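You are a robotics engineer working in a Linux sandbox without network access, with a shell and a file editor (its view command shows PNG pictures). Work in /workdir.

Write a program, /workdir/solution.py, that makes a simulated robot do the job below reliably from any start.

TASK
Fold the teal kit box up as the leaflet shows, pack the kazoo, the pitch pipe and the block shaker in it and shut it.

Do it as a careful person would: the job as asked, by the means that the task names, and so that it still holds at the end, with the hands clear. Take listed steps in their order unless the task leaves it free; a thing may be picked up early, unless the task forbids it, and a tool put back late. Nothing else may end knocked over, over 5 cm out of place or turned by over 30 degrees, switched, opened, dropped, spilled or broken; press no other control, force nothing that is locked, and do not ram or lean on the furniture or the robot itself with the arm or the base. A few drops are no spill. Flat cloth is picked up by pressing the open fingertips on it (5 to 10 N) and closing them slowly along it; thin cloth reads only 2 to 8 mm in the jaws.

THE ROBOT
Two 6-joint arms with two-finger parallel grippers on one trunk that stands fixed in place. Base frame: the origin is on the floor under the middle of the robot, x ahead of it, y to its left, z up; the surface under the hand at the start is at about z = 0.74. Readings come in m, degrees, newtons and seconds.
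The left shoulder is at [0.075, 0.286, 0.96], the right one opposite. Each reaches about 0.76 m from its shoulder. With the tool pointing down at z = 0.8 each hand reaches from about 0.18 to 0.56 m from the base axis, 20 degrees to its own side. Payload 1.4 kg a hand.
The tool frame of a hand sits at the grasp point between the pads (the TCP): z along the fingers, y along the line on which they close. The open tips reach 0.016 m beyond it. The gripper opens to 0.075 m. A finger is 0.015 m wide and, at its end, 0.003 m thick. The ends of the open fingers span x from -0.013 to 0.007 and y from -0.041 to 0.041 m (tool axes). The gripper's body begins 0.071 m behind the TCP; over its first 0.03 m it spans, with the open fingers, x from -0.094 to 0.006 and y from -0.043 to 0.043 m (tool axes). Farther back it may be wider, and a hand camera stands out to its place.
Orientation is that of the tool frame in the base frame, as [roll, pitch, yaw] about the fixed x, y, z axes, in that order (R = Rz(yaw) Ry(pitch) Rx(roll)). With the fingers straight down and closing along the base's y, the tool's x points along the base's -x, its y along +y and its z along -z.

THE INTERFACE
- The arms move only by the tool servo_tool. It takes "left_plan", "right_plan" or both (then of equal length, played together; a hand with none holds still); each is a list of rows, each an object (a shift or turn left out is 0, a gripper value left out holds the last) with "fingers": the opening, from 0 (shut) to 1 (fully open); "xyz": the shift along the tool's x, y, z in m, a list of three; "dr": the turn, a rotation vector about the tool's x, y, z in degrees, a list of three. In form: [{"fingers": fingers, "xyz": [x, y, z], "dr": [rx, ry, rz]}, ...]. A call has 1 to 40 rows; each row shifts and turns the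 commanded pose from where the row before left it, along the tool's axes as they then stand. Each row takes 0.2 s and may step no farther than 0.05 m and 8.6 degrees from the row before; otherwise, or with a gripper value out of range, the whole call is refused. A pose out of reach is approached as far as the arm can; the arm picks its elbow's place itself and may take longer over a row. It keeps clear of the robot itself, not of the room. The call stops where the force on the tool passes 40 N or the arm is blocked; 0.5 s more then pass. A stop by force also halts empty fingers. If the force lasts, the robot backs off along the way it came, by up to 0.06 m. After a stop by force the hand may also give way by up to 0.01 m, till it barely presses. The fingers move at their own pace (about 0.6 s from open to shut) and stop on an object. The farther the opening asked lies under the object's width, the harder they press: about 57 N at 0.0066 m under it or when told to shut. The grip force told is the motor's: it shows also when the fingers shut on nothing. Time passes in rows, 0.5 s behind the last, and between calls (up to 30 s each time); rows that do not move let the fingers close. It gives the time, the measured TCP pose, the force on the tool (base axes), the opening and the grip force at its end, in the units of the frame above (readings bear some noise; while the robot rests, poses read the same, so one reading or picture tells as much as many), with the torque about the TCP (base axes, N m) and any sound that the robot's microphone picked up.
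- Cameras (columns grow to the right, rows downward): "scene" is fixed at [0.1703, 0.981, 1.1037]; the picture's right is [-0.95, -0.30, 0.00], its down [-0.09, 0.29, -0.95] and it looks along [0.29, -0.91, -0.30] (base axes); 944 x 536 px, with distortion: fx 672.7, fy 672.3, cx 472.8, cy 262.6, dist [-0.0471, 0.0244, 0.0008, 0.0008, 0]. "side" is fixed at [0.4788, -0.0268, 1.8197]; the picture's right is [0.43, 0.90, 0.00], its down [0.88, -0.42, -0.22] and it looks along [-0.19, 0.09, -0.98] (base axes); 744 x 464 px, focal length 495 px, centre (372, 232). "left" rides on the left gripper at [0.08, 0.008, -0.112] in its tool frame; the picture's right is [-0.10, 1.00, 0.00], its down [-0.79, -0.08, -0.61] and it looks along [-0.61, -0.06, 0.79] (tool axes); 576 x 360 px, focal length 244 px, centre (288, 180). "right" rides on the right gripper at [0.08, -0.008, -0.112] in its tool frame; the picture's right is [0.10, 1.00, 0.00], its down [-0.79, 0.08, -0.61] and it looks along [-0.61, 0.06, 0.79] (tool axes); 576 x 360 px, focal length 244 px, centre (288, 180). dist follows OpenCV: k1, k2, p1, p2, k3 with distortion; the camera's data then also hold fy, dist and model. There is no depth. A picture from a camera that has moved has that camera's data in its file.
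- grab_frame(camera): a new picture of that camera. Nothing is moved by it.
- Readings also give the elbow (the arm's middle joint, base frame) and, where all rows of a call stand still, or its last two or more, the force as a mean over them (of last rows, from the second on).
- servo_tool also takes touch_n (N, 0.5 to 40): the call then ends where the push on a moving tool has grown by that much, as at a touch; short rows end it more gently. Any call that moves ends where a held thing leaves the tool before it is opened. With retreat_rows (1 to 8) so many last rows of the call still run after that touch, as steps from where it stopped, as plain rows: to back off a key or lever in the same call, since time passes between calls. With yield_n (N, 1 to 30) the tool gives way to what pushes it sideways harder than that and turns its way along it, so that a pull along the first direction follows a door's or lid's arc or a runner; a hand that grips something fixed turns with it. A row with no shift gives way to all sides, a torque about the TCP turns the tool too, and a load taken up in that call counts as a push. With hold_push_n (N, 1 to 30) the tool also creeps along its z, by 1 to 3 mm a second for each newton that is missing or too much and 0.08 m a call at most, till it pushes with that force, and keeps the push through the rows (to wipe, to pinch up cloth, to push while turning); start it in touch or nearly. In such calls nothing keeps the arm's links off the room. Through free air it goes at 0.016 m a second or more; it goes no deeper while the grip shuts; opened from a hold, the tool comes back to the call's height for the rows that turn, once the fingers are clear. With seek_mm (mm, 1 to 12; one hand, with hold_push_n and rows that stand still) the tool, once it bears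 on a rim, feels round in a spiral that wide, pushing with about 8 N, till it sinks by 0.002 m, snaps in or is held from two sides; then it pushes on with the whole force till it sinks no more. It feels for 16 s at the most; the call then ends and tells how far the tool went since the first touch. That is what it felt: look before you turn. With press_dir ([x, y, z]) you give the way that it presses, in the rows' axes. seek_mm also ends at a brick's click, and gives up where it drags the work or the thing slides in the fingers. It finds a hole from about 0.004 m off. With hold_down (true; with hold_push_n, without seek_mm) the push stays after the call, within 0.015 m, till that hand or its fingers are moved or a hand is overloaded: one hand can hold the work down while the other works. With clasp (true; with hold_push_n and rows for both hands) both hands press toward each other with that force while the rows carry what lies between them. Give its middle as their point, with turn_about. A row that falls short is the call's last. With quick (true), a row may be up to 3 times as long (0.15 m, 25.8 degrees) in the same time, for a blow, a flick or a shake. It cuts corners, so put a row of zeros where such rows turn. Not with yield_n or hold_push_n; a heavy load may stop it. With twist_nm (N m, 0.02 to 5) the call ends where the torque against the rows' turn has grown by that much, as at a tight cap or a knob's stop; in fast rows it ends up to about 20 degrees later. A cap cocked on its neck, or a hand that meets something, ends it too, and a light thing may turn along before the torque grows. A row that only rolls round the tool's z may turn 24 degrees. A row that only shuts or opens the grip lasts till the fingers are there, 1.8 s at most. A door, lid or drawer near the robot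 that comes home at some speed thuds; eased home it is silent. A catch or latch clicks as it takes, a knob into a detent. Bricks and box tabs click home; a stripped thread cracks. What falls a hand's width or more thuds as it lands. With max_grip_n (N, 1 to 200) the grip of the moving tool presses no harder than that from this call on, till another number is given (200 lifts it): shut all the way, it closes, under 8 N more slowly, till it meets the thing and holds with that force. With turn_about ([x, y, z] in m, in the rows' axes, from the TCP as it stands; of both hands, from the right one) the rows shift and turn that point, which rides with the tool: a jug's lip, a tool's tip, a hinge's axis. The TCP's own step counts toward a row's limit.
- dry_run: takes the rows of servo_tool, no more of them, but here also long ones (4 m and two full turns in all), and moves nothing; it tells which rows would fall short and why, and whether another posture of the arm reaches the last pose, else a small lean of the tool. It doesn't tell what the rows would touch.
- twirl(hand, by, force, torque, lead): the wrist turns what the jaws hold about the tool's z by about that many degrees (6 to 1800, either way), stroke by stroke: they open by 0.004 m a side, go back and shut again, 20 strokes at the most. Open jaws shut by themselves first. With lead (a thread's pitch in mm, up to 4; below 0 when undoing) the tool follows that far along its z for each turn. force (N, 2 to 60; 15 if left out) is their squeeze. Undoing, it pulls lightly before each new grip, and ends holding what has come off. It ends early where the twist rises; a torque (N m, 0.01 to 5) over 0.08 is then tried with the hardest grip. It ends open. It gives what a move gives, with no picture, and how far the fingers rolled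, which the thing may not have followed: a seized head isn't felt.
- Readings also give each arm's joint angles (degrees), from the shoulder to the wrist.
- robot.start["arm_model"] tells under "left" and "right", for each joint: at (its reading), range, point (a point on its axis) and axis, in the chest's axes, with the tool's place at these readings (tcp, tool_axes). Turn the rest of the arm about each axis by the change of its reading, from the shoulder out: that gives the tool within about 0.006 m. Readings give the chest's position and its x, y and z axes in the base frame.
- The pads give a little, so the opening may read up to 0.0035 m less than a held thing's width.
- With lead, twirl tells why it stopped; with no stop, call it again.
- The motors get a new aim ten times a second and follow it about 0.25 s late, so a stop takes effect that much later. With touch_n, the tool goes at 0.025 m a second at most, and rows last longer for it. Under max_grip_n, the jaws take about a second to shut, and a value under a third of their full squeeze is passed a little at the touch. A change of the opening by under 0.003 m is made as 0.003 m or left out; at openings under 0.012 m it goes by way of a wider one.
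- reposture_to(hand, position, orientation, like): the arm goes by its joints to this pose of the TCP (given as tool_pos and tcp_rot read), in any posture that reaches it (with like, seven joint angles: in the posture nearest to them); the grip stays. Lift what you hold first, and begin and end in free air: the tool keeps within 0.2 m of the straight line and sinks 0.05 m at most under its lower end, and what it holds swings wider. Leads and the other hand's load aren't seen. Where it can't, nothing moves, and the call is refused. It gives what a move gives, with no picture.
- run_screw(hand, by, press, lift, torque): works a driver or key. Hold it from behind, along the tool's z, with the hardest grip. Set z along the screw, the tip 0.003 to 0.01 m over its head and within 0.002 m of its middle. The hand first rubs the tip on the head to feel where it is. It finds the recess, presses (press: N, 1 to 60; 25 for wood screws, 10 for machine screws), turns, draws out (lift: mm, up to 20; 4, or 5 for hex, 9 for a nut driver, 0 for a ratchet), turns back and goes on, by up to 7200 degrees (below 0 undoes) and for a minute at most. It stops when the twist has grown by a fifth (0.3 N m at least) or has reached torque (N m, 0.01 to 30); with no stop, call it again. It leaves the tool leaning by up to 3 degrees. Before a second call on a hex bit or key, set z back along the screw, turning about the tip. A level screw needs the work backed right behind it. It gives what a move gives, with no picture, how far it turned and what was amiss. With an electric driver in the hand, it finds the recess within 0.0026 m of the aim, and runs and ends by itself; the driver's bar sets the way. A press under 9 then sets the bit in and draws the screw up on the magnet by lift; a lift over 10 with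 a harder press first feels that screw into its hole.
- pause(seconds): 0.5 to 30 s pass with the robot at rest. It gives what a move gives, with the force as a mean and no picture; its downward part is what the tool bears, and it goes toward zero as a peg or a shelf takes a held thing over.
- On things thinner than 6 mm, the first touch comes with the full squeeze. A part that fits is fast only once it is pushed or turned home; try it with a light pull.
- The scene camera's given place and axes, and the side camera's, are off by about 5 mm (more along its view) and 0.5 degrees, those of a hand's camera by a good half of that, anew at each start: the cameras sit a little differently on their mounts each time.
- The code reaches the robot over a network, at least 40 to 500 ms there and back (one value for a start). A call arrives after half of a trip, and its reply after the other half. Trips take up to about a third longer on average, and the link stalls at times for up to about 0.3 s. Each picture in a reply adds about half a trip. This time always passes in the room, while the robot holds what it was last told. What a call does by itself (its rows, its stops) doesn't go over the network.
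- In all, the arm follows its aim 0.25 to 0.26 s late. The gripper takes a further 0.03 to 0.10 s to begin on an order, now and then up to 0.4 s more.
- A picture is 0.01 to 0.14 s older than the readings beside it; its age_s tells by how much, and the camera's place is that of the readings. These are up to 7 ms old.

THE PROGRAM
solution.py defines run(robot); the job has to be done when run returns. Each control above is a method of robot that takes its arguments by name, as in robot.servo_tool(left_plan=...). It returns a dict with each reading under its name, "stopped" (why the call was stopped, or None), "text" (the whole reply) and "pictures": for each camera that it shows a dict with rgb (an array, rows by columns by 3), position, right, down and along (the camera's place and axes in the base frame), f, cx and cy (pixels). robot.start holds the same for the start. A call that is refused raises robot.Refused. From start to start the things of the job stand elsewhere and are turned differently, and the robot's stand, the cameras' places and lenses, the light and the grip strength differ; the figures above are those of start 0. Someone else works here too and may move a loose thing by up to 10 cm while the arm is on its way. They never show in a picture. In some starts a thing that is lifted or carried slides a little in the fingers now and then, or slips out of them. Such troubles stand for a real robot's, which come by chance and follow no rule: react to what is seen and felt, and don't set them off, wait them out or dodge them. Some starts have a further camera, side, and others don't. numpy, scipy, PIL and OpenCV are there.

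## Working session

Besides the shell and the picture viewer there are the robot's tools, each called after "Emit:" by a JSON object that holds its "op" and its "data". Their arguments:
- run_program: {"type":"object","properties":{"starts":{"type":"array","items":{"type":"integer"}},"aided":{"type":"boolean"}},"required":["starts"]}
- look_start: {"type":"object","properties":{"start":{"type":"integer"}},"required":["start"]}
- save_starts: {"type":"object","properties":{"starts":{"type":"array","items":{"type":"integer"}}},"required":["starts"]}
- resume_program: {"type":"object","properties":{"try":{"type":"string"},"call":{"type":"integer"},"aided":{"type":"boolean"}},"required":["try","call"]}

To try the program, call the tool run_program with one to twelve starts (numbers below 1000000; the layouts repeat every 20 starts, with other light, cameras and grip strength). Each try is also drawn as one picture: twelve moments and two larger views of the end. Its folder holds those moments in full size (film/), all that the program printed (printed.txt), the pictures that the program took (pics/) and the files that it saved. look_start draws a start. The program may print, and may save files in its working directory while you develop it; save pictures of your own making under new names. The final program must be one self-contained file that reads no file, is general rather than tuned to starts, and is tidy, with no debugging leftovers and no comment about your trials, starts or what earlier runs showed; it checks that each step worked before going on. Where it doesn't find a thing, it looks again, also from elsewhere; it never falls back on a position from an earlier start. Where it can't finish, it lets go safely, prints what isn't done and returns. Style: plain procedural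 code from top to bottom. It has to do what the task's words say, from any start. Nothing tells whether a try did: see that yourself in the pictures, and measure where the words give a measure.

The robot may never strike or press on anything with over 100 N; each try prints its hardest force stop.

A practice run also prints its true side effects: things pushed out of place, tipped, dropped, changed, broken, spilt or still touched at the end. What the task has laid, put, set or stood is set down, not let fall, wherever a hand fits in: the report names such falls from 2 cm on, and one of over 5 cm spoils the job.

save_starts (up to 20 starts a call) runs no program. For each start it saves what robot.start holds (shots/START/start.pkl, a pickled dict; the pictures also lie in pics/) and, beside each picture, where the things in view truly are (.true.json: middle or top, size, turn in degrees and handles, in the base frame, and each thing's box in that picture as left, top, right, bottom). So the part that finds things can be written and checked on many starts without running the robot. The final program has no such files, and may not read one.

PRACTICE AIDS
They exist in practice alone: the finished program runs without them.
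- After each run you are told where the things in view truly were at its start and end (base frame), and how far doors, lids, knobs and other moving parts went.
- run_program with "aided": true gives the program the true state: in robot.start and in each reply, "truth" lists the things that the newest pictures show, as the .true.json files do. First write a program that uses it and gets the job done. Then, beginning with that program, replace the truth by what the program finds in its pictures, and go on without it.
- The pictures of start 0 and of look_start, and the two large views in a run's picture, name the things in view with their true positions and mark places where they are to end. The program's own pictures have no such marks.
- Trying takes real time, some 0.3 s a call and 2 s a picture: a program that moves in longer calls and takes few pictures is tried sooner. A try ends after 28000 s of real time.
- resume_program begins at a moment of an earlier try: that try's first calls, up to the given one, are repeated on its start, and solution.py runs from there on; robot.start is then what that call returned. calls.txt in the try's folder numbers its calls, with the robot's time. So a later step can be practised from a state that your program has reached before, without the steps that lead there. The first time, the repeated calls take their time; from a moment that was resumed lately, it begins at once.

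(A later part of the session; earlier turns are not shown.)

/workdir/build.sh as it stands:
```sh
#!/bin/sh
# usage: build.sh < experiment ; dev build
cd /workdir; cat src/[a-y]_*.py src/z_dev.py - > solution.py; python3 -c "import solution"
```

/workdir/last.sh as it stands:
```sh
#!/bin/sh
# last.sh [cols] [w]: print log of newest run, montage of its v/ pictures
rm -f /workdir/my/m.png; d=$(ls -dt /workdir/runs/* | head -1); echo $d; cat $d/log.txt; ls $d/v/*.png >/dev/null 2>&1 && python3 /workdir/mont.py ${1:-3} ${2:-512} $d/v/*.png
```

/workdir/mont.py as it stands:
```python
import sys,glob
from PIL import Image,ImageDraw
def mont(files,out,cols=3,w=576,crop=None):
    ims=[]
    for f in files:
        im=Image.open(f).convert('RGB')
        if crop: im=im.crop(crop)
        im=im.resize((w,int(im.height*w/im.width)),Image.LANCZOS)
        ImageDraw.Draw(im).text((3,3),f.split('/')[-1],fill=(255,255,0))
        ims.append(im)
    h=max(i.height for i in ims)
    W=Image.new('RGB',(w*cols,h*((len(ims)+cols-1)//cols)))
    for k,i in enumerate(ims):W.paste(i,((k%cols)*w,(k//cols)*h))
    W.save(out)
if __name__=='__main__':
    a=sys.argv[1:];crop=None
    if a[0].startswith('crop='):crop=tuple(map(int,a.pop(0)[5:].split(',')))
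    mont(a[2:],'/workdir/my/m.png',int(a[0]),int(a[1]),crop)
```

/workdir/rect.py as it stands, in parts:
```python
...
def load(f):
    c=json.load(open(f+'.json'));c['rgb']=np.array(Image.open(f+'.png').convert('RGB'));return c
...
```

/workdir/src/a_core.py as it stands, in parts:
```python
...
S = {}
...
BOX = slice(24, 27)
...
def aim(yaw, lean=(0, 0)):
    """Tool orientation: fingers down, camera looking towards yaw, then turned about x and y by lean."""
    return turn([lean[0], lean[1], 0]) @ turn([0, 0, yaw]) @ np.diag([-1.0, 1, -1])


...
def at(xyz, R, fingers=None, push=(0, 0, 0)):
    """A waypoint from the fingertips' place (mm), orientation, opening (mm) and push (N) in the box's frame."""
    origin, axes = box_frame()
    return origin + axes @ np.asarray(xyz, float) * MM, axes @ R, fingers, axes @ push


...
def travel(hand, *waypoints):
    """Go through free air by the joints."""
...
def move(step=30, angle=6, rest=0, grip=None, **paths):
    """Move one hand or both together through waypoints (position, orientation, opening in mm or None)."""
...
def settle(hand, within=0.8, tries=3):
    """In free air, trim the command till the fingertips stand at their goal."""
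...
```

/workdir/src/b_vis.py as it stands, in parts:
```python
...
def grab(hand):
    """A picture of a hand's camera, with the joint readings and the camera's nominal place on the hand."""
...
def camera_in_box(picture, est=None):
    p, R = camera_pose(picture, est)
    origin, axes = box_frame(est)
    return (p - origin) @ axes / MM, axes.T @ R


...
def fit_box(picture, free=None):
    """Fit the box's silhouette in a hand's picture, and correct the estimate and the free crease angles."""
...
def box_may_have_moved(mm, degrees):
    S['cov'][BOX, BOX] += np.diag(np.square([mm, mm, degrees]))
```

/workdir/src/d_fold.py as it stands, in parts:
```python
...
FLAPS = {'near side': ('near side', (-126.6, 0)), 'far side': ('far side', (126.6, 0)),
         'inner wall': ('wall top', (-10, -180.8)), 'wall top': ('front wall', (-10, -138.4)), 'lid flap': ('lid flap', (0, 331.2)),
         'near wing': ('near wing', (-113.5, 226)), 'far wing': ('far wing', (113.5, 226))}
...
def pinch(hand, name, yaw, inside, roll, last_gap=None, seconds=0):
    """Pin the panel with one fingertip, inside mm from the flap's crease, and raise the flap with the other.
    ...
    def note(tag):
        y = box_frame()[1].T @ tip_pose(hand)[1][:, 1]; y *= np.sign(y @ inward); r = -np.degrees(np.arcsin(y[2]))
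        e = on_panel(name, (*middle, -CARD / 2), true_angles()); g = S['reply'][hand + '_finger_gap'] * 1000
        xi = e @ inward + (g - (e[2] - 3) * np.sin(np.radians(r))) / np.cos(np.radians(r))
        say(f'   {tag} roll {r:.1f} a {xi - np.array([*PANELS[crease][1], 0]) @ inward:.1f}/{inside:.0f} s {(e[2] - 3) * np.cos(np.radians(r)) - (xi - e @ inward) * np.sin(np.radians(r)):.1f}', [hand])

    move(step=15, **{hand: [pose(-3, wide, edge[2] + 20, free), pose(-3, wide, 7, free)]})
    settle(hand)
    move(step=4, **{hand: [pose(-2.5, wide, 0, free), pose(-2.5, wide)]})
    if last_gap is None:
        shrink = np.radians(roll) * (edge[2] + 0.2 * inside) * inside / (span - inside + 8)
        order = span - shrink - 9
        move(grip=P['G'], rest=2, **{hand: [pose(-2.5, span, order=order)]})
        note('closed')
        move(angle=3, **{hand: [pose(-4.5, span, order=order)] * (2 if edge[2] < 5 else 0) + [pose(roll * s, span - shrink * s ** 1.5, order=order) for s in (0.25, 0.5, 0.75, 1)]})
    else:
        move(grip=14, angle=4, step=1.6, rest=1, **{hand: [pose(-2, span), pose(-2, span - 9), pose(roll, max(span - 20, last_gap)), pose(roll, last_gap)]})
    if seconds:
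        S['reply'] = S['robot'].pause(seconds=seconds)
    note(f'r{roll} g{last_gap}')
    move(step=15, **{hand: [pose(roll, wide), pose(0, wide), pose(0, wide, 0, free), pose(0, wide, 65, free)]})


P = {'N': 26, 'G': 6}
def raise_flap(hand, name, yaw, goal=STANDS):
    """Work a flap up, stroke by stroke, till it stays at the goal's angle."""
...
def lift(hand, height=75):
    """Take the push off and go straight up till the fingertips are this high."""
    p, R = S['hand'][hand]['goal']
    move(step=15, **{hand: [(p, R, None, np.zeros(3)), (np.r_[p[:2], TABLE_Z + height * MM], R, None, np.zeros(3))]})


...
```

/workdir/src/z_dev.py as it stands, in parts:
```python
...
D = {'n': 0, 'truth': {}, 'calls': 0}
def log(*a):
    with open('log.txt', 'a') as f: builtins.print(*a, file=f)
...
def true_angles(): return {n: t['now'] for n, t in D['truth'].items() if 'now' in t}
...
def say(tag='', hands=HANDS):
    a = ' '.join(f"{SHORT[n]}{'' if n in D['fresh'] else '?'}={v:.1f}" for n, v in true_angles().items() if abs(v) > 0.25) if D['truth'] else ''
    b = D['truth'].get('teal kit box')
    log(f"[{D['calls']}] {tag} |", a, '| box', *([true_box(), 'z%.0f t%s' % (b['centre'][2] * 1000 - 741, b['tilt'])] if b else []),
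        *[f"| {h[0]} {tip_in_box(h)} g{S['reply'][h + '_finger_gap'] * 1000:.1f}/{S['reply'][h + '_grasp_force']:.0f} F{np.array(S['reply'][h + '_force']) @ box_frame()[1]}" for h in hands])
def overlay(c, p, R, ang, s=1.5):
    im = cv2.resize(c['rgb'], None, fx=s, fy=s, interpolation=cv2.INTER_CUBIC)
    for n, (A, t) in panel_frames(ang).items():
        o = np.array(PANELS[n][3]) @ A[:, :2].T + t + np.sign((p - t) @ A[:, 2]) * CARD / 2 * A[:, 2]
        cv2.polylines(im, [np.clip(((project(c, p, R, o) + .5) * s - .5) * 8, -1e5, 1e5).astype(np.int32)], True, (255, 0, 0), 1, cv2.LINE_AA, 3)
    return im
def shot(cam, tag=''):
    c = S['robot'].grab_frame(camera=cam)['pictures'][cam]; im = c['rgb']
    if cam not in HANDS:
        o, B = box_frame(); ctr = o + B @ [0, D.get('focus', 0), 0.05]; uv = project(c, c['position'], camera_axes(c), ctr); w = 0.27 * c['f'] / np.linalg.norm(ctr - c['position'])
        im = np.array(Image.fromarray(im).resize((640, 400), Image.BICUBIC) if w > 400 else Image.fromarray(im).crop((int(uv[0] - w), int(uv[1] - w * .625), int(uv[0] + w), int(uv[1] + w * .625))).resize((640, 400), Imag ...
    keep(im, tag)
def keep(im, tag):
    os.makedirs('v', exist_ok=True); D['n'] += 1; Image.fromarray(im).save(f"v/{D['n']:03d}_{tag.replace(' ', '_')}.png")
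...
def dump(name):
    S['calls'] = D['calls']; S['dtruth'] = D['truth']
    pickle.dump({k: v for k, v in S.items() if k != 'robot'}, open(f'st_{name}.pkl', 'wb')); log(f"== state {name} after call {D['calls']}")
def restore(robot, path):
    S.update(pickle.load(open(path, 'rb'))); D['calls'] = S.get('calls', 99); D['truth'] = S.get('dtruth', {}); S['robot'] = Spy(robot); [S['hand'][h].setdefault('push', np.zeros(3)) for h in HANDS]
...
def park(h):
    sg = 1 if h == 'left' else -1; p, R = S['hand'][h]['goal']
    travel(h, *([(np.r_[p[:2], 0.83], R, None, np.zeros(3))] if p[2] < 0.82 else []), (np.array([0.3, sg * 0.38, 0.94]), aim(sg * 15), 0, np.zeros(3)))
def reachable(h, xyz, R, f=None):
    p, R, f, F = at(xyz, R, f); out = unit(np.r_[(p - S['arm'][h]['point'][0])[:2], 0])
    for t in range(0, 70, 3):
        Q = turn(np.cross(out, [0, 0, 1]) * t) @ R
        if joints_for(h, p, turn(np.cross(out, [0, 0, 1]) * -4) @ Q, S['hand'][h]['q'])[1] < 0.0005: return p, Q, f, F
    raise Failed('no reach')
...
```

```bash
cd /workdir && cat src/z_dev.py; cat off.py lay.py
```

```text
# ---------------------------------------------------------------- DEV ONLY
import pickle, os, re, builtins
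from PIL import Image, ImageDraw
np.set_printoptions(precision=1, suppress=True, linewidth=200)
TN = {'left side': 'near side', 'right side': 'far side', 'left front ear': 'near front ear', 'right front ear': 'far front ear',
      'left back ear': 'near back ear', 'right back ear': 'far back ear', 'left lid wing': 'near wing', 'right lid wing': 'far wing'}
SHORT = {'near side': 'nS', 'far side': 'fS', 'near front ear': 'nFE', 'far front ear': 'fFE', 'near back ear': 'nBE', 'far back ear': 'fBE',
         'front wall': 'FW', 'wall top': 'WT', 'inner wall': 'IW', 'back wall': 'BW', 'lid': 'L', 'near wing': 'nW', 'far wing': 'fW', 'lid flap': 'LF'}
D = {'n': 0, 'truth': {}, 'calls': 0}
def log(*a):
    with open('log.txt', 'a') as f: builtins.print(*a, file=f)
class Spy:
    def __init__(s, robot): s.r = robot; s.start = robot.start; s.Refused = robot.Refused; s.see(robot.start)
    def see(s, r):
        D['fresh'] = set()
        for t in r.get('truth') or []:
            n = t['name'].replace('teal kit box ', ''); D['truth'][TN.get(n, n)] = t; D['fresh'].add(TN.get(n, n))
    def __getattr__(s, k):
        def f(**kw):
            r = getattr(s.r, k)(**kw); D['calls'] += 1; s.see(r)
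            for l in r['text'].splitlines():
                if any(w in l for w in ('sound', 'click', 'heard', 'thud')): log('   SOUND', l)
            return r
        return f
def true_angles(): return {n: t['now'] for n, t in D['truth'].items() if 'now' in t}
def true_box():
    b = D['truth']['teal kit box']; return np.array([b['centre'][0] * 1000, b['centre'][1] * 1000, b['yaw']])
def say(tag='', hands=HANDS):
    a = ' '.join(f"{SHORT[n]}{'' if n in D['fresh'] else '?'}={v:.1f}" for n, v in true_angles().items() if abs(v) > 0.25) if D['truth'] else ''
    b = D['truth'].get('teal kit box')
    log(f"[{D['calls']}] {tag} |", a, '| box', *([true_box(), 'z%.0f t%s' % (b['centre'][2] * 1000 - 741, b['tilt'])] if b else []),
        *[f"| {h[0]} {tip_in_box(h)} g{S['reply'][h + '_finger_gap'] * 1000:.1f}/{S['reply'][h + '_grasp_force']:.0f} F{np.array(S['reply'][h + '_force']) @ box_frame()[1]}" for h in hands])
def overlay(c, p, R, ang, s=1.5):
    im = cv2.resize(c['rgb'], None, fx=s, fy=s, interpolation=cv2.INTER_CUBIC)
    for n, (A, t) in panel_frames(ang).items():
        o = np.array(PANELS[n][3]) @ A[:, :2].T + t + np.sign((p - t) @ A[:, 2]) * CARD / 2 * A[:, 2]
        cv2.polylines(im, [np.clip(((project(c, p, R, o) + .5) * s - .5) * 8, -1e5, 1e5).astype(np.int32)], True, (255, 0, 0), 1, cv2.LINE_AA, 3)
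    return im
def shot(cam, tag=''):
    c = S['robot'].grab_frame(camera=cam)['pictures'][cam]; im = c['rgb']
    if cam not in HANDS:
        o, B = box_frame(); ctr = o + B @ [0, D.get('focus', 0), 0.05]; uv = project(c, c['position'], camera_axes(c), ctr); w = 0.27 * c['f'] / np.linalg.norm(ctr - c['position'])
        im = np.array(Image.fromarray(im).resize((640, 400), Image.BICUBIC) if w > 400 else Image.fromarray(im).crop((int(uv[0] - w), int(uv[1] - w * .625), int(uv[0] + w), int(uv[1] + w * .625))).resize((640, 400), Image.BICUBIC))
    keep(im, tag)
def keep(im, tag):
    os.makedirs('v', exist_ok=True); D['n'] += 1; Image.fromarray(im).save(f"v/{D['n']:03d}_{tag.replace(' ', '_')}.png")
def start_no(): return int(re.search(r'start(\d+)', os.getcwd()).group(1))
def dump(name):
    S['calls'] = D['calls']; S['dtruth'] = D['truth']
    pickle.dump({k: v for k, v in S.items() if k != 'robot'}, open(f'st_{name}.pkl', 'wb')); log(f"== state {name} after call {D['calls']}")
def restore(robot, path):
    S.update(pickle.load(open(path, 'rb'))); D['calls'] = S.get('calls', 99); D['truth'] = S.get('dtruth', {}); S['robot'] = Spy(robot); [S['hand'][h].setdefault('push', np.zeros(3)) for h in HANDS]
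def dev_begin(robot):
    begin(Spy(robot)); S['est'][BOX] = true_box()
    f = f'/workdir/my/cal_{start_no()}.pkl'
    if os.path.exists(f):
        S['est'], S['cov'] = pickle.load(open(f, 'rb'))
        for h in HANDS: take_up(h)
        park('right'); park('left')
        return
    park('right'); 
    for h, views in (('left', [((-20, 60, 190), aim(0), 75), ((-20, 20, 90), aim(0, (0, 10)), 75), ((0, 120, 120), aim(-70), 75), ((0, 60, 100), aim(60), 75), ((30, 150, 130), aim(-20, (10, 15)), 75)]),
                     ('right', [((-10, -60, 190), aim(40), 75), ((0, -60, 90), aim(60, (10, 0)), 75), ((-20, -20, 110), aim(100, (20, 0)), 75), ((-20, -90, 110), aim(10, (10, 10)), 75)])):
        for v in views:
            travel(h, reachable(h, *v)); c = grab(h); m = learn_mount(c); g = fit_box(c); log(h, m, g, S['fit'][3], S['fit'][4], S['est'][CAL[h]], S['est'][BOX])
        park(h)
    pickle.dump((S['est'], S['cov']), open(f, 'wb'))
def park(h):
    sg = 1 if h == 'left' else -1; p, R = S['hand'][h]['goal']
    travel(h, *([(np.r_[p[:2], 0.83], R, None, np.zeros(3))] if p[2] < 0.82 else []), (np.array([0.3, sg * 0.38, 0.94]), aim(sg * 15), 0, np.zeros(3)))
def reachable(h, xyz, R, f=None):
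    p, R, f, F = at(xyz, R, f); out = unit(np.r_[(p - S['arm'][h]['point'][0])[:2], 0])
    for t in range(0, 70, 3):
        Q = turn(np.cross(out, [0, 0, 1]) * t) @ R
        if joints_for(h, p, turn(np.cross(out, [0, 0, 1]) * -4) @ Q, S['hand'][h]['q'])[1] < 0.0005: return p, Q, f, F
    raise Failed('no reach')
def run(robot):
    import traceback
    try: exp(robot)
    except Exception as e:
        log('ERR', repr(e), [f'{f.name}:{f.line[:70]}' for f in traceback.extract_tb(e.__traceback__)[1:-1]][:4])
        try: say('end'); shot('scene', 'err')
        except Exception: pass
def finger(xyz, R, gap, toward, cmd=None, push=(0, 0, 0)):
    y = R[:, 1] * np.sign(R[:, 1] @ toward)
    return at(np.array(xyz, float) - y * gap / 2, R, gap if cmd is None else cmd, push)
def stiff(h):
    q = read_joints(h); qc = inverse(h, *S['hand'][h]['command'], q)[0]
    p, R, pts, ax = forward(h, q); F = np.array(S['reply'][h + '_force']); T = np.array(S['reply'][h + '_ft_torque'])
    tau = np.cross(ax, p - pts) @ F + ax @ T
    log('   dq', (qc - q).round(2).tolist(), 'tau', tau.round(2).tolist(), 'K', -tau / np.radians(qc - q))
# offline helper: loads the dev build without a robot
import pickle,numpy as np
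exec(''.join(open(f).read() for f in sorted(__import__('glob').glob('/workdir/src/*.py'))))
class Fake:
    def __init__(s,n): s.start=pickle.load(open(f'/workdir/shots/{n}/start.pkl','rb'))
import json, glob, numpy as np, cv2
import solution as s
def things(k):
    T = {}
    for f in glob.glob(f'shots/{k}/pics/*.true.json'):
        d = json.load(open(f))
        for t in (d if isinstance(d, list) else d['things']): T[t['name']] = t
    return T
if __name__ == '__main__':
    W, H, sc = 400, 330, 310
    big = np.full((4 * H, 5 * W, 3), 255, np.uint8)
    for k in range(20):
        T = things(k); im = big[k // 5 * H:(k // 5 + 1) * H, k % 5 * W:(k % 5 + 1) * W]
        px = lambda p: np.array([W / 2 - p[1] * sc, H - 10 - p[0] * sc]).astype(int)
        def poly(P, c): cv2.polylines(im, [np.array([px(p) for p in P], np.int32)], True, c, 1, cv2.LINE_AA)
        b = T['teal kit box']; R = s.turn([0, 0, b['yaw']])[:2, :2]; o = np.array(b['centre'][:2])
        for n, p in s.PANELS.items(): poly(np.array(p[3]) / 1000 @ R.T + o, (128, 128, 0))
        for n, t in T.items():
            if 'kit box' in n or 'size' not in t: continue
            Q = s.turn([0, 0, t['yaw']])[:2, :2]; h = np.array(t['size'][:2]) / 2
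            poly(np.array([[-1, -1], [1, -1], [1, 1], [-1, 1]]) * h @ Q.T + t['centre'][:2], (0, 0, 200) if n in ('kazoo', 'pitch pipe', 'block shaker') else (90, 90, 90))
        for sg in (1, -1):
            cv2.circle(im, tuple(int(v) for v in px((0.06, sg * 0.3))), 8, (0, 0, 0), -1); cv2.circle(im, tuple(int(v) for v in px((0.06, sg * 0.3))), int(0.5 * sc), (200, 200, 200), 1)
        poly([(0.13, 0.38), (0.13, -0.38), (0, -0.38), (0, 0.38)], (0, 0, 0))
        cv2.putText(im, str(k), (5, 20), 0, 0.6, (0, 0, 0)); cv2.rectangle(im, (0, 0), (W - 1, H - 1), (0, 0, 0))
        l = T.get('leaflet', {'centre': [0, 0], 'yaw': 0}); lb = (np.array(l['centre'][:2]) - o) @ R
        print(k, (o * 1000).round(), b['yaw'], 'leaflet in box', (lb * 1000).round(), round(l['yaw'] - b['yaw'] + 90), [(n[:3], ((np.array(T[n]['centre'][:2]) - o) @ R * 1000).round().astype(int).tolist()) for n in ('kazoo', 'pitch pipe', 'block shaker') if n in T])
    cv2.imwrite('my/lay.png', big)
```

```bash
cd /workdir && cat exp.py; ls runs | tail -20; ls runs/031* runs/032*; ls start0/pics; python3 - <<'E'
import json
d=json.load(open('/workdir/shots/0/pics/000_scene.true.json')) if False else None
import glob
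f=glob.glob('/workdir/shots/0/pics/*side*.true.json')[0]
d=json.load(open(f))
for t in (d if isinstance(d,list) else d['things']): print(t)
E
```

```text
def exp(robot):
    restore(robot, '/workdir/runs/031_start13/st_front.pkl'); D['focus'] = -0.08; S['angles'].update(true_angles())
    c = grab('right'); box_may_have_moved(2, .5); log(fit_box(c), S['fit'][2:], S['est'][BOX]); keep(overlay(c, *camera_in_box(c), S['angles']), 'r')
    R = aim(80)
    travel('right', at((-5, -81, 80), R, 0))
    move(step=5, right=[at((-5, -81, 52), R, 0)]); settle('right')
    for n in (0, 5, 10, 16, 24):
        move(step=3, right=[at((-5, -81, 46), R, 0, (0, 0, -n))]); say(f'press {n}', ['right']); log([l for l in S['reply']['text'].splitlines() if not re.match('(left|right|chest|time)', l)], [k for k in S['reply'] if not re.match('(left|right|chest|time)', k)])
    lift('right', 100); say('up'); shot('right', 'seated'); shot('scene', 'seated'); dump('seated')
013_start13
014_start13
015_start13
016_start13
017_start13
018_start13
019_start13
020_start13
021_start13
022_start13
023_start13
024_start13
025_start13
026_start13
027_start13
028_start13
029_start13
030_start13
031_start13
032_start13
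runs/031_start13:
calls.txt
film
film.png
log.txt
pics
printed.txt
solution.py
st_front.pkl
st_half.pkl
v

runs/032_start13:
calls.txt
film
film.png
log.txt
pics
printed.txt
solution.py
v
000_left.json
000_left.png
000_right.json
000_right.png
000_scene.json
000_scene.png
000_side.json
000_side.png
{'name': 'teal kit box', 'centre': [0.45, 0.16, 0.741], 'size': [0.163, 0.173, 0.003], 'yaw': -3.0, 'tilt': 0, 'foot_top_z': [0.74, 0.743], 'box': [394, 239, 498, 340]}
{'name': 'kazoo', 'centre': [0.48, -0.272, 0.753], 'size': [0.11, 0.026, 0.026], 'yaw': -97.0, 'tilt': 0, 'foot_top_z': [0.74, 0.766], 'box': [241, 382, 294, 408]}
{'name': 'teal kit box inside', 'top': [0.45, 0.161, 0.743], 'size': [0.136, 0.136], 'yaw': -3.0}
{'name': 'pitch pipe', 'centre': [0.27, -0.079, 0.749], 'size': [0.054, 0.054, 0.018], 'yaw': 146.0, 'tilt': 0, 'foot_top_z': [0.74, 0.758], 'box': [298, 250, 323, 275]}
{'name': 'block shaker', 'centre': [0.498, -0.082, 0.755], 'size': [0.07, 0.034, 0.03], 'yaw': 129.0, 'tilt': 0, 'foot_top_z': [0.74, 0.77], 'box': [340, 341, 368, 379]}
{'name': 'teal kit box left front ear', 'centre': [0.341, 0.053, 0.741], 'handles': [[0.349, 0.03, 0.741]], 'moves': 'turns', 'axis': [-1.0, 0.05, 0.0], 'pivot': [0.341, 0.081, 0.741], 'now': -0.0, 'shut_open': [90.0, 0.0], 'box': [364, 252, 394, 279]}
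{'name': 'teal kit box left side', 'centre': [0.346, 0.164, 0.741], 'moves': 'turns', 'axis': [0.05, 1.0, 0.0], 'pivot': [0.368, 0.163, 0.741], 'now': 0.0, 'shut_open': [90.0, 0.0], 'box': [386, 222, 464, 269]}
{'name': 'teal kit box front wall', 'centre': [0.445, 0.051, 0.741], 'moves': 'turns', 'axis': [-1.0, 0.05, 0.0], 'pivot': [0.446, 0.073, 0.741], 'now': -0.0, 'shut_open': [90.0, 0.0], 'box': [374, 270, 424, 350]}
{'name': 'teal kit box wall top', 'centre': [0.444, 0.025, 0.741], 'moves': 'turns', 'axis': [-1.0, 0.05, 0.0], 'pivot': [0.444, 0.028, 0.741], 'now': -0.0, 'shut_open': [90.0, 0.0], 'box': [373, 280, 405, 349]}
{'name': 'teal kit box inner wall', 'centre': [0.442, -0.001, 0.741], 'handles': [[0.442, -0.015, 0.741]], 'moves': 'turns', 'axis': [-1.0, 0.05, 0.0], 'pivot': [0.443, 0.021, 0.741], 'now': 0.0, 'shut_open': [90.0, 0.0], 'box': [355, 281, 402, 356]}
{'name': 'teal kit box left back ear', 'centre': [0.351, 0.273, 0.741], 'handles': [[0.361, 0.292, 0.741]], 'moves': 'turns', 'axis': [1.0, -0.05, 0.0], 'pivot': [0.349, 0.248, 0.741], 'now': 0.0, 'shut_open': [90.0, 0.0], 'box': [456, 217, 484, 239]}
{'name': 'teal kit box back wall', 'centre': [0.455, 0.269, 0.741], 'moves': 'turns', 'axis': [1.0, -0.05, 0.0], 'pivot': [0.454, 0.246, 0.741], 'now': -0.0, 'shut_open': [90.0, 0.0], 'box': [465, 231, 517, 307]}
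{'name': 'teal kit box right front ear', 'centre': [0.549, 0.043, 0.741], 'handles': [[0.543, 0.021, 0.741]], 'moves': 'turns', 'axis': [-1.0, 0.05, 0.0], 'pivot': [0.551, 0.072, 0.741], 'now': -0.0, 'shut_open': [90.0, 0.0], 'box': [402, 341, 435, 366]}
{'name': 'blue patch lead', 'centre': [0.315, -0.457, 0.743], 'corners': [[0.295, -0.526, 0.747], [0.335, -0.526, 0.747], [0.334, -0.404, 0.742], [0.3, -0.401, 0.742]], 'top_z': 0.747, 'box': [122, 340, 186, 384]}
{'name': 'teal kit box right side', 'centre': [0.554, 0.155, 0.741], 'moves': 'turns', 'axis': [-0.05, -1.0, 0.0], 'pivot': [0.531, 0.156, 0.741], 'now': 0.0, 'shut_open': [90.0, 0.0], 'box': [426, 308, 506, 360]}
{'name': 'yellow patch lead', 'centre': [0.395, -0.457, 0.743], 'corners': [[0.375, -0.403, 0.742], [0.375, -0.526, 0.747], [0.415, -0.526, 0.747], [0.409, -0.401, 0.742]], 'top_z': 0.747, 'box': [136, 373, 200, 420]}
```

View /workdir/start0/pics/000_scene.png

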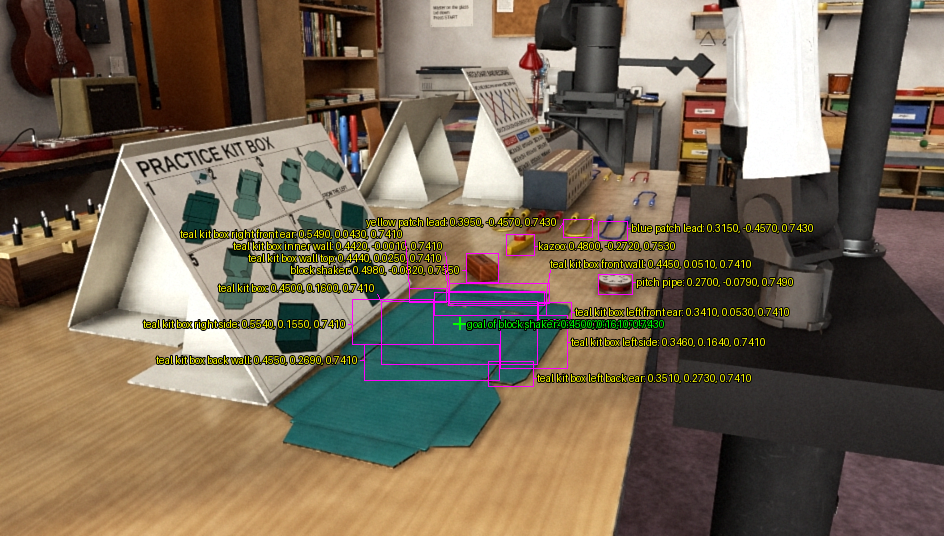

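```bash
cd /workdir && cat > exp.py <<'E'
def exp(robot):
    restore(robot, '/workdir/runs/031_start13/st_front.pkl'); D['focus'] = 0.2; S['angles'].update(true_angles())
    park('left')
    R = aim(80)
    travel('right', at((-5, -81, 80), R, 0))
    move(step=5, right=[at((-5, -81, 52), R, 0)]); settle('right')
    move(step=3, right=[at((-5, -81, 46), R, 0), at((-5, -81, 46), R, 0, (0, 0, -15))], rest=2); say('press', ['right'])
    lift('right', 100); say('up'); park('right'); dump('seated')
    travel('left', reachable('left', (0, 200, 150), aim(0), 75)); c = grab('left'); box_may_have_moved(4, 1); log(fit_box(c), S['fit'][2:], S['est'][BOX]); keep(overlay(c, *camera_in_box(c), S['angles']), 'r')
    for name, yaw in (('near wing', -90), ('far wing', -90), ('lid flap', 0)):
        x, y = FLAPS[name][1]
        travel('left', at((x * 0.7, y - (30 if not x else 0), 80), aim(yaw), 75))
        raise_flap('left', name, yaw)
        shot('scene', name); shot('left', name); dump(name.replace(' ', ''))
E
./build.sh < exp.py
```

```text
(no output)
```

Emit:
{"op": "resume_program", "data": {"try": "031_start13", "call": 255, "aided": true}}

```text
start 13: the program ran to its end; ended at 868 s after 103 calls; force stops 0; side effects: none; picture: runs/033_start13/film.png
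truly, at the start (base frame, m): teal kit box middle [0.365, 0.103, 0.741], turned -3.0 degrees; kazoo middle [0.323, -0.196, 0.753], turned 91.0 degrees; teal kit box inside top [0.365, 0.104, 0.743], turned -3.0 degrees; pitch pipe middle [0.555, -0.205, 0.749], turned 166.0 degrees; block shaker middle [0.412, -0.341, 0.755], turned -123.0 degrees; teal kit box left side middle [0.261, 0.108, 0.741], turned to 0.0 degrees (shut 90.0, open 0.0); teal kit box front wall middle [0.359, -0.007, 0.741], turned to -0.0 degrees (shut 90.0, open 0.0); teal kit box left front ear middle [0.255, -0.003, 0.741], turned to -0.0 degrees (shut 90.0, open 0.0); teal kit box wall top middle [0.357, -0.032, 0.741], turned to -0.0 degrees (shut 90.0, open 0.0); teal kit box inner wall middle [0.356, -0.058, 0.741], turned to 0.0 degrees (shut 90.0, open 0.0); teal kit box back wall middle [0.371, 0.212, 0.741], turned to -0.0 degrees (shut 90.0, open 0.0); teal kit box right side middle [0.469, 0.097, 0.741], turned to 0.0 degrees (shut 90.0, open 0.0); teal kit box left back ear middle [0.267, 0.217, 0.741], turned to 0.0 degrees (shut 90.0, open 0.0); teal kit box right front ear middle [0.462, -0.015, 0.741], turned to -0.0 degrees (shut 90.0, open 0.0); teal kit box right back ear middle [0.475, 0.205, 0.741], turned to 0.0 degrees (shut 90.0, open 0.0); leaflet middle [0.61, 0.089, 0.873], turned -91.0 degrees
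truly, at the end (base frame, m): teal kit box middle [0.371, 0.097, 0.742], turned -7.0 degrees; kazoo middle [0.323, -0.196, 0.753], turned 91.0 degrees; pitch pipe middle [0.555, -0.205, 0.749], turned 166.0 degrees; block shaker middle [0.412, -0.341, 0.755], turned -123.0 degrees; teal kit box left lid wing middle [0.303, 0.323, 0.742], turned to 0.1 degrees (shut 90.0, open 0.0); teal kit box lid middle [0.397, 0.309, 0.741], turned to 0.0 degrees (shut 90.0, open 0.0); teal kit box lid flap middle [0.408, 0.408, 0.742], turned to 0.1 degrees (shut 90.0, open 0.0); teal kit box left back ear middle [0.325, 0.19, 0.765], turned to 82.9 degrees (shut 90.0, open 0.0); teal kit box back wall middle [0.384, 0.206, 0.742], turned to -0.0 degrees (shut 90.0, open 0.0); teal kit box right lid wing middle [0.491, 0.301, 0.742], turned to 0.0 degrees (shut 90.0, open 0.0); teal kit box right back ear middle [0.44, 0.181, 0.764], turned to 70.8 degrees (shut 90.0, open 0.0); teal kit box left side middle [0.29, 0.107, 0.764], turned to 88.7 degrees (shut 90.0, open 0.0); yellow patch lead middle [0.345, -0.557, 0.743]; blue patch lead middle [0.265, -0.557, 0.743]; teal kit box right side middle [0.453, 0.088, 0.764], turned to 88.7 degrees (shut 90.0, open 0.0); red patch lead middle [0.425, -0.557, 0.743]
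truly, parts that move: teal kit box left side turns from 90 (shut) to 0 (open) degrees: 0 at the start, 0 to 88.7 on the way, 88.7 at the end; teal kit box front wall turns from 90 (shut) to 0 (open) degrees: -0 at the start, -0 to 89.6 on the way, 89.4 at the end; teal kit box left front ear turns from 90 (shut) to 0 (open) degrees: -0 at the start, -0 to 89.6 on the way, 89.6 at the end; teal kit box wall top turns from 90 (shut) to 0 (open) degrees: -0 at the start, -0 to 81.4 on the way, 81.4 at the end; teal kit box inner wall turns from 90 (shut) to 0 (open) degrees: 0 at the start, 0 to 103.2 on the way, 97.6 at the end; teal kit box back wall turns from 90 (shut) to 0 (open) degrees: -0 at the start, -0.1 to -0 on the way, -0 at the end; teal kit box right side turns from 90 (shut) to 0 (open) degrees: 0 at the start, 0 to 88.7 on the way, 88.7 at the end; teal kit box left back ear turns from 90 (shut) to 0 (open) degrees: 0 at the start, 0 to 82.9 on the way, 82.9 at the end
```

```bash
cd /workdir && ./last.sh 3 600 | sed 's/nS=.*IW[?]*=[0-9.]* //' 
```

```text
/workdir/runs/033_start13
   SOUND heard: click, click
[262] press | fS=88.7 nBE=82.9 fFE?=89.6 fBE=70.8 | box [372.  97.  -6.] z1 t0 | r [ -4.  -81.1  44.9] g0.0/36 F[ 0.2  0.2 17.1]
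[263] up | fS=88.7 nBE=82.9 fFE?=89.6 fBE=70.8 | box [372.  97.  -6.] z1 t0 | l [-104.9  278.3  201.4] g0.0/41 F[ 0.2 -0.6 -1.6] | r [ -3.5 -84.1  96.7] g0.0/36 F[-2.3 -3.1 -1.8]
== state seated after call 264
208 (208, 247, array([-2.4,  1.3,  1.5, -0.4, -0.1,  0.5])) [373.2  89.5  -7.3]
[268] near wing seen -0.8 n134/159 | fS=88.7 nBE=82.9 fFE?=89.6 fBE=70.8 | box [372.  97.  -6.] z1 t0
[274]    closed roll -1.6 a 15.9/18 s -1.5 | fS=88.7 nBE=82.9 fFE?=89.6 fBE=70.8 | box [372.  97.  -6.] z1 t0 | l [-90.6 221.9  -4.2] g52.5/13 F[-1.  -0.2 26.4]
[276]    r32 gNone roll 32.8 a 18.5/18 s -32.4 | fS=88.7 nBE=82.9 fFE?=89.6 fBE=70.8 | box [372.  97.  -6.] z1 t0 | l [-83.6 223.   11.9] g44.5/0 F[-0.8 -1.4 21.9]
[278] near wing seen -0.0 n137/159 | fS=88.7 nBE=82.9 fFE?=89.6 fBE=70.8 | box [372.  97.  -7.] z1 t0
[284]    closed roll -1.4 a 11.4/18 s -1.7 | fS=88.7 nBE=82.9 fFE?=89.6 fBE=70.8 nW=0.3 | box [372.  97.  -7.] z1 t0 | l [-91.5 222.8  -4. ] g48.0/14 F[-4.1 -0.6 27.5]
[286]    r32 gNone roll 33.4 a 18.8/18 s -32.6 | fS=88.7 nBE=82.9 fFE?=89.6 fBE=70.8 nW=1.1 | box [372.  97.  -7.] z1 t0 | l [-86.1 223.   12.1] g44.8/0 F[-0.5  0.7 21.8]
[288] near wing seen 1.5 n146/165 | fS=88.7 nBE=82.9 fFE?=89.6 fBE=70.8 nW=1.1 | box [372.  97.  -7.] z1 t0
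[294]    closed roll -1.5 a 12.7/18 s -0.8 | fS=88.7 nBE=82.9 fFE?=89.6 fBE=70.8 nW=1.4 | box [372.  97.  -7.] z1 t0 | l [-91.1 223.1  -4.1] g49.3/4 F[-5.1 -1.7 29.6]
[296]    r32 gNone roll 33.3 a 17.9/18 s -31.8 | fS=88.7 nBE=82.9 fFE?=89.6 fBE=70.8 nW=1.5 | box [372.  97.  -7.] z1 t0 | l [-85.3 222.9  11.8] g44.2/0 F[-0.   0.3 22.4]
[298] near wing seen 1.8 n138/165 | fS=88.7 nBE=82.9 fFE?=89.6 fBE=70.8 nW=1.5 | box [372.  97.  -7.] z1 t0
[304]    closed roll -1.5 a 13.6/18 s -1.0 | fS=88.7 nBE=82.9 fFE?=89.6 fBE=70.8 nW=1.5 | box [372.  97.  -7.] z1 t0 | l [-91.1 223.8  -4.3] g50.2/8 F[-3.1 -0.1 27. ]
[306]    r32 gNone roll 32.6 a 18.2/18 s -32.0 | fS=88.7 nBE=82.9 fFE?=89.6 fBE=70.8 | box [372.  97.  -7.] z1 t0 | l [-82.3 223.7  11.7] g44.5/0 F[-0.3  0.7 22.2]
[308] near wing seen 0.9 n147/170 | fS=88.7 nBE=82.9 fFE?=89.6 fBE=70.8 | box [372.  97.  -7.] z1 t0
[314]    closed roll -1.5 a 16.8/18 s -1.5 | fS=88.7 nBE=82.9 fFE?=89.6 fBE=70.8 | box [372.  97.  -7.] z1 t0 | l [-91.3 221.4  -3.9] g53.4/5 F[-2.2 -0.1 25.7]
[316]    r32 gNone roll 33.3 a 19.0/18 s -33.0 | fS=88.7 nBE=82.9 fFE?=89.6 fBE=70.8 | box [372.  97.  -7.] z1 t0 | l [-84.8 222.1  11.9] g44.8/0 F[-0.6 -0.1 22.1]
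[318] near wing seen 2.4 n144/167 | fS=88.7 nBE=82.9 fFE?=89.6 fBE=70.8 | box [372.  97.  -7.] z1 t0
[324]    closed roll -0.9 a 11.8/18 s -2.1 | fS=88.7 nBE=82.9 fFE?=89.6 fBE=70.8 | box [371.  97.  -7.] z1 t0 | l [-92.3 224.4  -3.9] g48.3/11 F[-4.9 -0.5 26.4]
[326]    r32 gNone roll 33.4 a 18.4/18 s -32.7 | fS=88.7 nBE=82.9 fFE?=89.6 fBE=70.8 | box [371.  97.  -7.] z1 t0 | l [-84.3 223.9  12. ] g44.2/0 F[-1.3 -0.2 22.3]
[328] near wing seen 2.8 n150/171 | fS=88.7 nBE=82.9 fFE?=89.6 fBE=70.8 | box [371.  97.  -7.] z1 t0
[334]    closed roll -1.1 a 10.8/18 s -2.0 | fS=88.7 nBE=82.9 fFE?=89.6 fBE=70.8 | box [371.  97.  -7.] z1 t0 | l [-92.  223.3  -3.3] g47.4/10 F[-1.4 -0.1 24.8]
[336]    r32 gNone roll 33.1 a 18.6/18 s -32.6 | fS=88.7 nBE=82.9 fFE?=89.6 fBE=70.8 | box [371.  97.  -7.] z1 t0 | l [-85.3 223.9  11.8] g44.5/0 F[-1.   0.6 21. ]
[338] near wing seen 2.6 n152/167 | fS=88.7 nBE=82.9 fFE?=89.6 fBE=70.8 | box [371.  97.  -7.] z1 t0
[344]    closed roll -1.1 a 10.4/18 s -2.0 | fS=88.7 nBE=82.9 fFE?=89.6 fBE=70.8 | box [371.  97.  -7.] z1 t0 | l [-92.4 222.9  -3.4] g47.0/10 F[-2.   0.6 24.6]
[346]    r32 gNone roll 33.1 a 18.2/18 s -32.4 | fS=88.7 nBE=82.9 fFE?=89.6 fBE=70.8 | box [371.  97.  -7.] z1 t0 | l [-85.8 223.9  11.6] g44.2/0 F[-1.8  0.5 21.3]
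[348] near wing seen 1.1 n145/166 | fS=88.7 nBE=82.9 fFE?=89.6 fBE=70.8 | box [371.  97.  -7.] z1 t0
[354]    closed roll -1.0 a 11.7/18 s -1.9 | fS=88.7 nBE=82.9 fFE?=89.6 fBE=70.8 nW=0.4 | box [371.  97.  -7.] z1 t0 | l [-92.  223.3  -3.6] g48.3/15 F[-2.6 -1.6 22.9]
[356]    r32 gNone roll 33.3 a 17.9/18 s -32.3 | fS=88.7 nBE=82.9 fFE?=89.6 fBE=70.8 | box [371.  97.  -7.] z1 t0 | l [-84.3 223.2  11.7] g43.8/0 F[-0.6  1.2 22.8]
ERR Failed('the near wing does not stay up') ["exp:raise_flap('left', name, yaw)"]
[357] end | fS=88.7 nBE=82.9 fFE?=89.6 fBE=70.8 | box [371.  97.  -7.] z1 t0 | l [-87.  226.9  69.5] g61.8/0 F[-0.8 -0.  -2.2] | r [ -14.3 -479.6  199.8] g0.0/36 F[ 2.5 -0.5  0.6]
```

```bash
cd /workdir && head -20 runs/020_start13/log.txt; python3 - <<'E'
import re
s=open('/workdir/src/d_fold.py').read()
s=s.replace("""    if last_gap is None:
        shrink""","""    if P.get('shots'): shot(hand, 'down'); note('down')
    if last_gap is None:
        shrink""").replace("""        note('closed')
""","""        note('closed')
        if P.get('shots'): shot(hand, 'closed')
""")
open('/workdir/src/d_fold.py','w').write(s)
E
cat > exp.py <<'E'
def exp(robot):
    restore(robot, '/workdir/runs/033_start13/st_seated.pkl'); D['focus'] = 0.2; S['angles'].update(true_angles()); P['shots'] = 1
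    travel('left', reachable('left', (0, 200, 150), aim(0), 75)); c = grab('left'); box_may_have_moved(4, 1); log(fit_box(c), S['fit'][2:], S['est'][BOX])
    for name, yaw in (('near wing', -90), ('far wing', -90), ('lid flap', 0)):
        x, y = FLAPS[name][1]
        travel('left', at((x * 0.7, y - (30 if not x else 0), 80), aim(yaw), 75))
        c = grab('left'); box_may_have_moved(4, 1); log(fit_box(c), S['fit'][2:], S['est'][BOX]); keep(overlay(c, *camera_in_box(c), S['angles'], 1), 'r')
        pinch('left', name, yaw, 18, 32, seconds=1)
E
./build.sh < exp.py
```

```text
[4] near side seen 0.3 n140/142 |  | box [365. 103.  -3.] z0 t0
[10]    closed roll -1.7 a 16.2/18 s -1.2 |  | box [364. 103.  -3.] z0 t0 | l [-99.2   3.   -1. ] g61.4/9 F[-1.6 -0.8 28.3]
[12]    r32 gNone roll 32.1 a 17.7/18 s -32.3 | nS=5.4 | box [364. 103.  -3.] z0 t0 | l [-90.9   2.2  17.3] g53.8/0 F[-1.8 -0.7 24.9]
[14] near side seen 5.9 n123/124 | nS=5.4 | box [364. 103.  -3.] z1 t0
[19]    closed roll -1.6 a 14.5/18 s 3.0 | nS=5.5 | box [363. 103.  -3.] z0 t0 | l [-99.7   4.6  -1.5] g59.5/9 F[-3.9 -1.2 28.3]
[21]    r32 gNone roll 32.7 a 9.5/18 s 2.1 | nS=45.5 | box [363. 103.  -3.] z0 t0 | l [-92.4   4.   17. ] g51.5/1 F[-2.4 -1.4 24.6]
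[23] near side seen 20.7 n120/123 | nS=22.2 | box [364. 103.  -3.] z1 t0
[29]    closed roll -1.3 a 30.0/26 s 15.8 | nS=22.2 | box [363. 103.  -3.] z0 t0 | l [-95.3   1.3  -1.7] g72.0/3 F[-2.8  0.9 27.8]
[31]    r32 gNone roll 32.1 a 22.2/26 s 15.3 | nS=72.9 | box [362. 103.  -3.] z0 t0 | l [-82.1   0.4  17.1] g53.1/0 F[-1.2 -0.8 24.8]
[33] near side seen 37.1 n125/126 | nS=39.2 | box [363. 103.  -3.] z1 t0
[39]    closed roll -1.5 a 28.8/28 s 27.6 | nS=39.2 | box [361. 103.  -3.] z0 t0 | l [-90.1   1.2  -1.8] g64.0/5 F[-2.  -0.2 28.4]
[41]    r32 gNone roll 31.5 a 28.0/28 s 24.0 | nS=95.5 | box [361. 103.  -3.] z0 t0 | l [-73.4   0.1  14.3] g44.2/0 F[-0.7 -2.  24.2]
[43] near side seen 52.0 n128/128 | nS=53.8 | box [361. 103.  -3.] z1 t0
[50]    r29 g20.294999999999998 roll 30.8 a 36.6/34 s 24.0 | nS=135.7 nFE=-2.7 nBE=-2.7 | box [360. 103.  -4.] z0 t0 | l [-62.1   2.7   8.1] g20.5/5 F[-0.4 -2.2 24.5]
[52] near side seen 77.6 n115/120 | nS=79.2 nFE=-1.1 nBE=-1.1 | box [360. 103.  -4.] z1 t0
== state near after call 52
[54] far side seen -0.6 n120/123 | nS=79.2 nFE=-1.1 nBE=-1.1 | box [360. 103.  -4.] z1 t0
[60]    closed roll -3.2 a 18.2/18 s 0.5 | nS=79.2 nFE=-1.1 nBE=-1.1 | box [362. 103.  -3.] z0 t0 | l [91.1  0.4 -2.7] g63.4/21 F[ 3.8 -3.  26.7]
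[62]    r32 gNone roll 30.7 a 16.8/18 s -32.4 | nS=79.2 nFE=-1.1 fS=2.7 nBE=-1.1 | box [362. 103.  -3.] z0 t0 | l [84.9  2.1  8.5] g52.8/0 F[ 0.9 -0.2 27.5]
[64] far side seen 2.4 n125/125 | nS=79.2 nFE=-1.1 fS=2.7 nBE=-1.1 | box [362. 103.  -3.] z0 t0
```

Emit:
{"op": "resume_program", "data": {"try": "033_start13", "call": 264, "aided": true}}

```text
start 13: the program ran to its end; ended at 707 s after 29 calls; force stops 1, the hardest at 40 N; side effects: wb box lid is still touched; picture: runs/034_start13/film.png
truly, at the start (base frame, m): teal kit box middle [0.365, 0.103, 0.741], turned -3.0 degrees; kazoo middle [0.323, -0.196, 0.753], turned 91.0 degrees; teal kit box inside top [0.365, 0.104, 0.743], turned -3.0 degrees; pitch pipe middle [0.555, -0.205, 0.749], turned 166.0 degrees; block shaker middle [0.412, -0.341, 0.755], turned -123.0 degrees; teal kit box left side middle [0.261, 0.108, 0.741], turned to 0.0 degrees (shut 90.0, open 0.0); teal kit box front wall middle [0.359, -0.007, 0.741], turned to -0.0 degrees (shut 90.0, open 0.0); teal kit box left front ear middle [0.255, -0.003, 0.741], turned to -0.0 degrees (shut 90.0, open 0.0); teal kit box wall top middle [0.357, -0.032, 0.741], turned to -0.0 degrees (shut 90.0, open 0.0); teal kit box inner wall middle [0.356, -0.058, 0.741], turned to 0.0 degrees (shut 90.0, open 0.0); teal kit box back wall middle [0.371, 0.212, 0.741], turned to -0.0 degrees (shut 90.0, open 0.0); teal kit box right side middle [0.469, 0.097, 0.741], turned to 0.0 degrees (shut 90.0, open 0.0); teal kit box left back ear middle [0.267, 0.217, 0.741], turned to 0.0 degrees (shut 90.0, open 0.0); teal kit box right front ear middle [0.462, -0.015, 0.741], turned to -0.0 degrees (shut 90.0, open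 0.0); teal kit box right back ear middle [0.475, 0.205, 0.741], turned to 0.0 degrees (shut 90.0, open 0.0); leaflet middle [0.61, 0.089, 0.873], turned -91.0 degrees
truly, at the end (base frame, m): teal kit box middle [0.373, 0.097, 0.742], turned -7.0 degrees; kazoo middle [0.323, -0.196, 0.753], turned 91.0 degrees; teal kit box inside top [0.373, 0.099, 0.743], turned -7.0 degrees; pitch pipe middle [0.555, -0.205, 0.749], turned 166.0 degrees; block shaker middle [0.412, -0.341, 0.755], turned -123.0 degrees; teal kit box right lid wing middle [0.492, 0.301, 0.742], turned to 0.2 degrees (shut 90.0, open 0.0); teal kit box lid middle [0.398, 0.309, 0.741], turned to 0.0 degrees (shut 90.0, open 0.0); teal kit box lid flap middle [0.409, 0.408, 0.742], turned to 0.1 degrees (shut 90.0, open 0.0); teal kit box right back ear middle [0.441, 0.181, 0.764], turned to 70.8 degrees (shut 90.0, open 0.0); teal kit box back wall middle [0.386, 0.206, 0.742], turned to -0.0 degrees (shut 90.0, open 0.0); teal kit box left lid wing middle [0.305, 0.323, 0.742], turned to 0.1 degrees (shut 90.0, open 0.0); teal kit box left back ear middle [0.327, 0.189, 0.764], turned to 82.9 degrees (shut 90.0, open 0.0); teal kit box right side middle [0.455, 0.087, 0.764], turned to 88.7 degrees (shut 90.0, open 0.0); leaflet middle [0.611, 0.089, 0.873], turned -91.0 degrees; teal kit box left side middle [0.292, 0.107, 0.764], turned to 88.7 degrees (shut 90.0, open 0.0); yellow patch lead middle [0.345, -0.557, 0.743]
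truly, parts that move: teal kit box left side turns from 90 (shut) to 0 (open) degrees: 0 at the start, 0 to 88.7 on the way, 88.7 at the end; teal kit box front wall turns from 90 (shut) to 0 (open) degrees: -0 at the start, -0 to 89.6 on the way, 89.4 at the end; teal kit box left front ear turns from 90 (shut) to 0 (open) degrees: -0 at the start, -0 to 89.6 on the way, 89.6 at the end; teal kit box wall top turns from 90 (shut) to 0 (open) degrees: -0 at the start, -0 to 81.4 on the way, 81.4 at the end; teal kit box inner wall turns from 90 (shut) to 0 (open) degrees: 0 at the start, 0 to 103.2 on the way, 97.6 at the end; teal kit box back wall turns from 90 (shut) to 0 (open) degrees: -0 at the start, -0.1 to -0 on the way, -0 at the end; teal kit box right side turns from 90 (shut) to 0 (open) degrees: 0 at the start, 0 to 88.7 on the way, 88.7 at the end; teal kit box left back ear turns from 90 (shut) to 0 (open) degrees: 0 at the start, 0 to 82.9 on the way, 82.9 at the end
```

```bash
cd /workdir && ./last.sh 3 600 | sed 's/fS=.*fBE[?]*=[0-9.]* //' 
```

```text
/workdir/runs/034_start13
187 (187, 226, array([-2.9,  1.7,  1.9, -0.4, -0.2,  0.5])) [373.7  89.1  -7.3]
130 (130, 155, array([ 0. , -2. ,  0.2, -0.2, -0. ,  0.3])) [372.7  90.9  -7.6]
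[274]    down roll -0.7 a 26.2/18 s -2.2 | nS=88.7 FW?=89.4 nFE?=89.6 WT?=81.4 IW?=97.6 | box [372.  97.  -6.] z1 t0 | l [-100.2  224.1   -4.8] g62.7/0 F[-2.2 -0.6 29.3]
[275]    closed roll -1.2 a 12.0/18 s -1.9 | nS=88.7 FW?=89.4 nFE?=89.6 WT?=81.4 IW?=97.6 | box [372.  97.  -6.] z1 t0 | l [-92.1 225.6  -3.7] g48.6/10 F[-3.8 -0.8 27. ]
[278]    r32 gNone roll 33.1 a 18.9/18 s -32.8 | nS=88.7 FW?=89.4 nFE?=89.6 WT?=81.4 IW?=97.6 | box [372.  97.  -6.] z1 t0 | l [-86.  225.1  12.1] g44.8/0 F[-1.  -0.8 22.4]
135 (135, 172, array([ 0.6,  0.2, -0.1, -0.1, -0.1, -0.1])) [372.5  90.6  -7.5]
[287]    down roll -4.3 a 25.9/18 s 1.7 | nS=88.7 FW?=89.4 nFE?=89.6 WT?=81.4 IW?=97.6 | box [372.  97.  -7.] z1 t0 | l [ 79.6 220.3 -10.1] g62.4/0 F[-3.3  0.5 28.2]
[288]    closed roll -3.5 a 23.6/18 s 0.8 | nS=88.7 FW?=89.4 nFE?=89.6 WT?=81.4 IW?=97.6 | box [373.  97.  -7.] z1 t0 | l [ 82.1 221.2  -5.7] g60.2/4 F[ 4.6  0.3 26.2]
[291]    r32 gNone roll 31.7 a 17.2/18 s -30.7 | nS=88.7 FW?=89.4 nFE?=89.6 WT?=81.4 IW?=97.6 | box [373.  97.  -7.] z1 t0 | l [ 72.5 222.2   3.5] g44.2/0 F[ 0.8 -1.8 23.1]
ERR Failed('a move was cut short: stopped in row 9 (left hand): the force on the tool passed its limit at 40 N (the readings are from after the stop); the commanded pose is now the measured one') ["exp:pinch('left', name, yaw, 18, 32, seconds=1)", 'pinch:move(step=15, **{hand: [pose(roll, wide), pose(0, wide), pose(0, wide,', 'move:play({hand: solve(hand, poses[hand] + poses[hand][-1:] * rest) for han', 'play:send({hand: [step_to(hand, *row) for row in path[first:first + 40]] fo']
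[292] end | nS=88.7 FW?=89.4 nFE?=89.6 WT?=81.4 IW?=97.6 | box [373.  97.  -7.] z1 t0 | l [ 91.9 223.    1.1] g61.1/0 F[ 5.1 -0.2  4. ] | r [ -12.8 -477.4  199.6] g0.0/36 F[ 0.2  0.3 -0.4]
```

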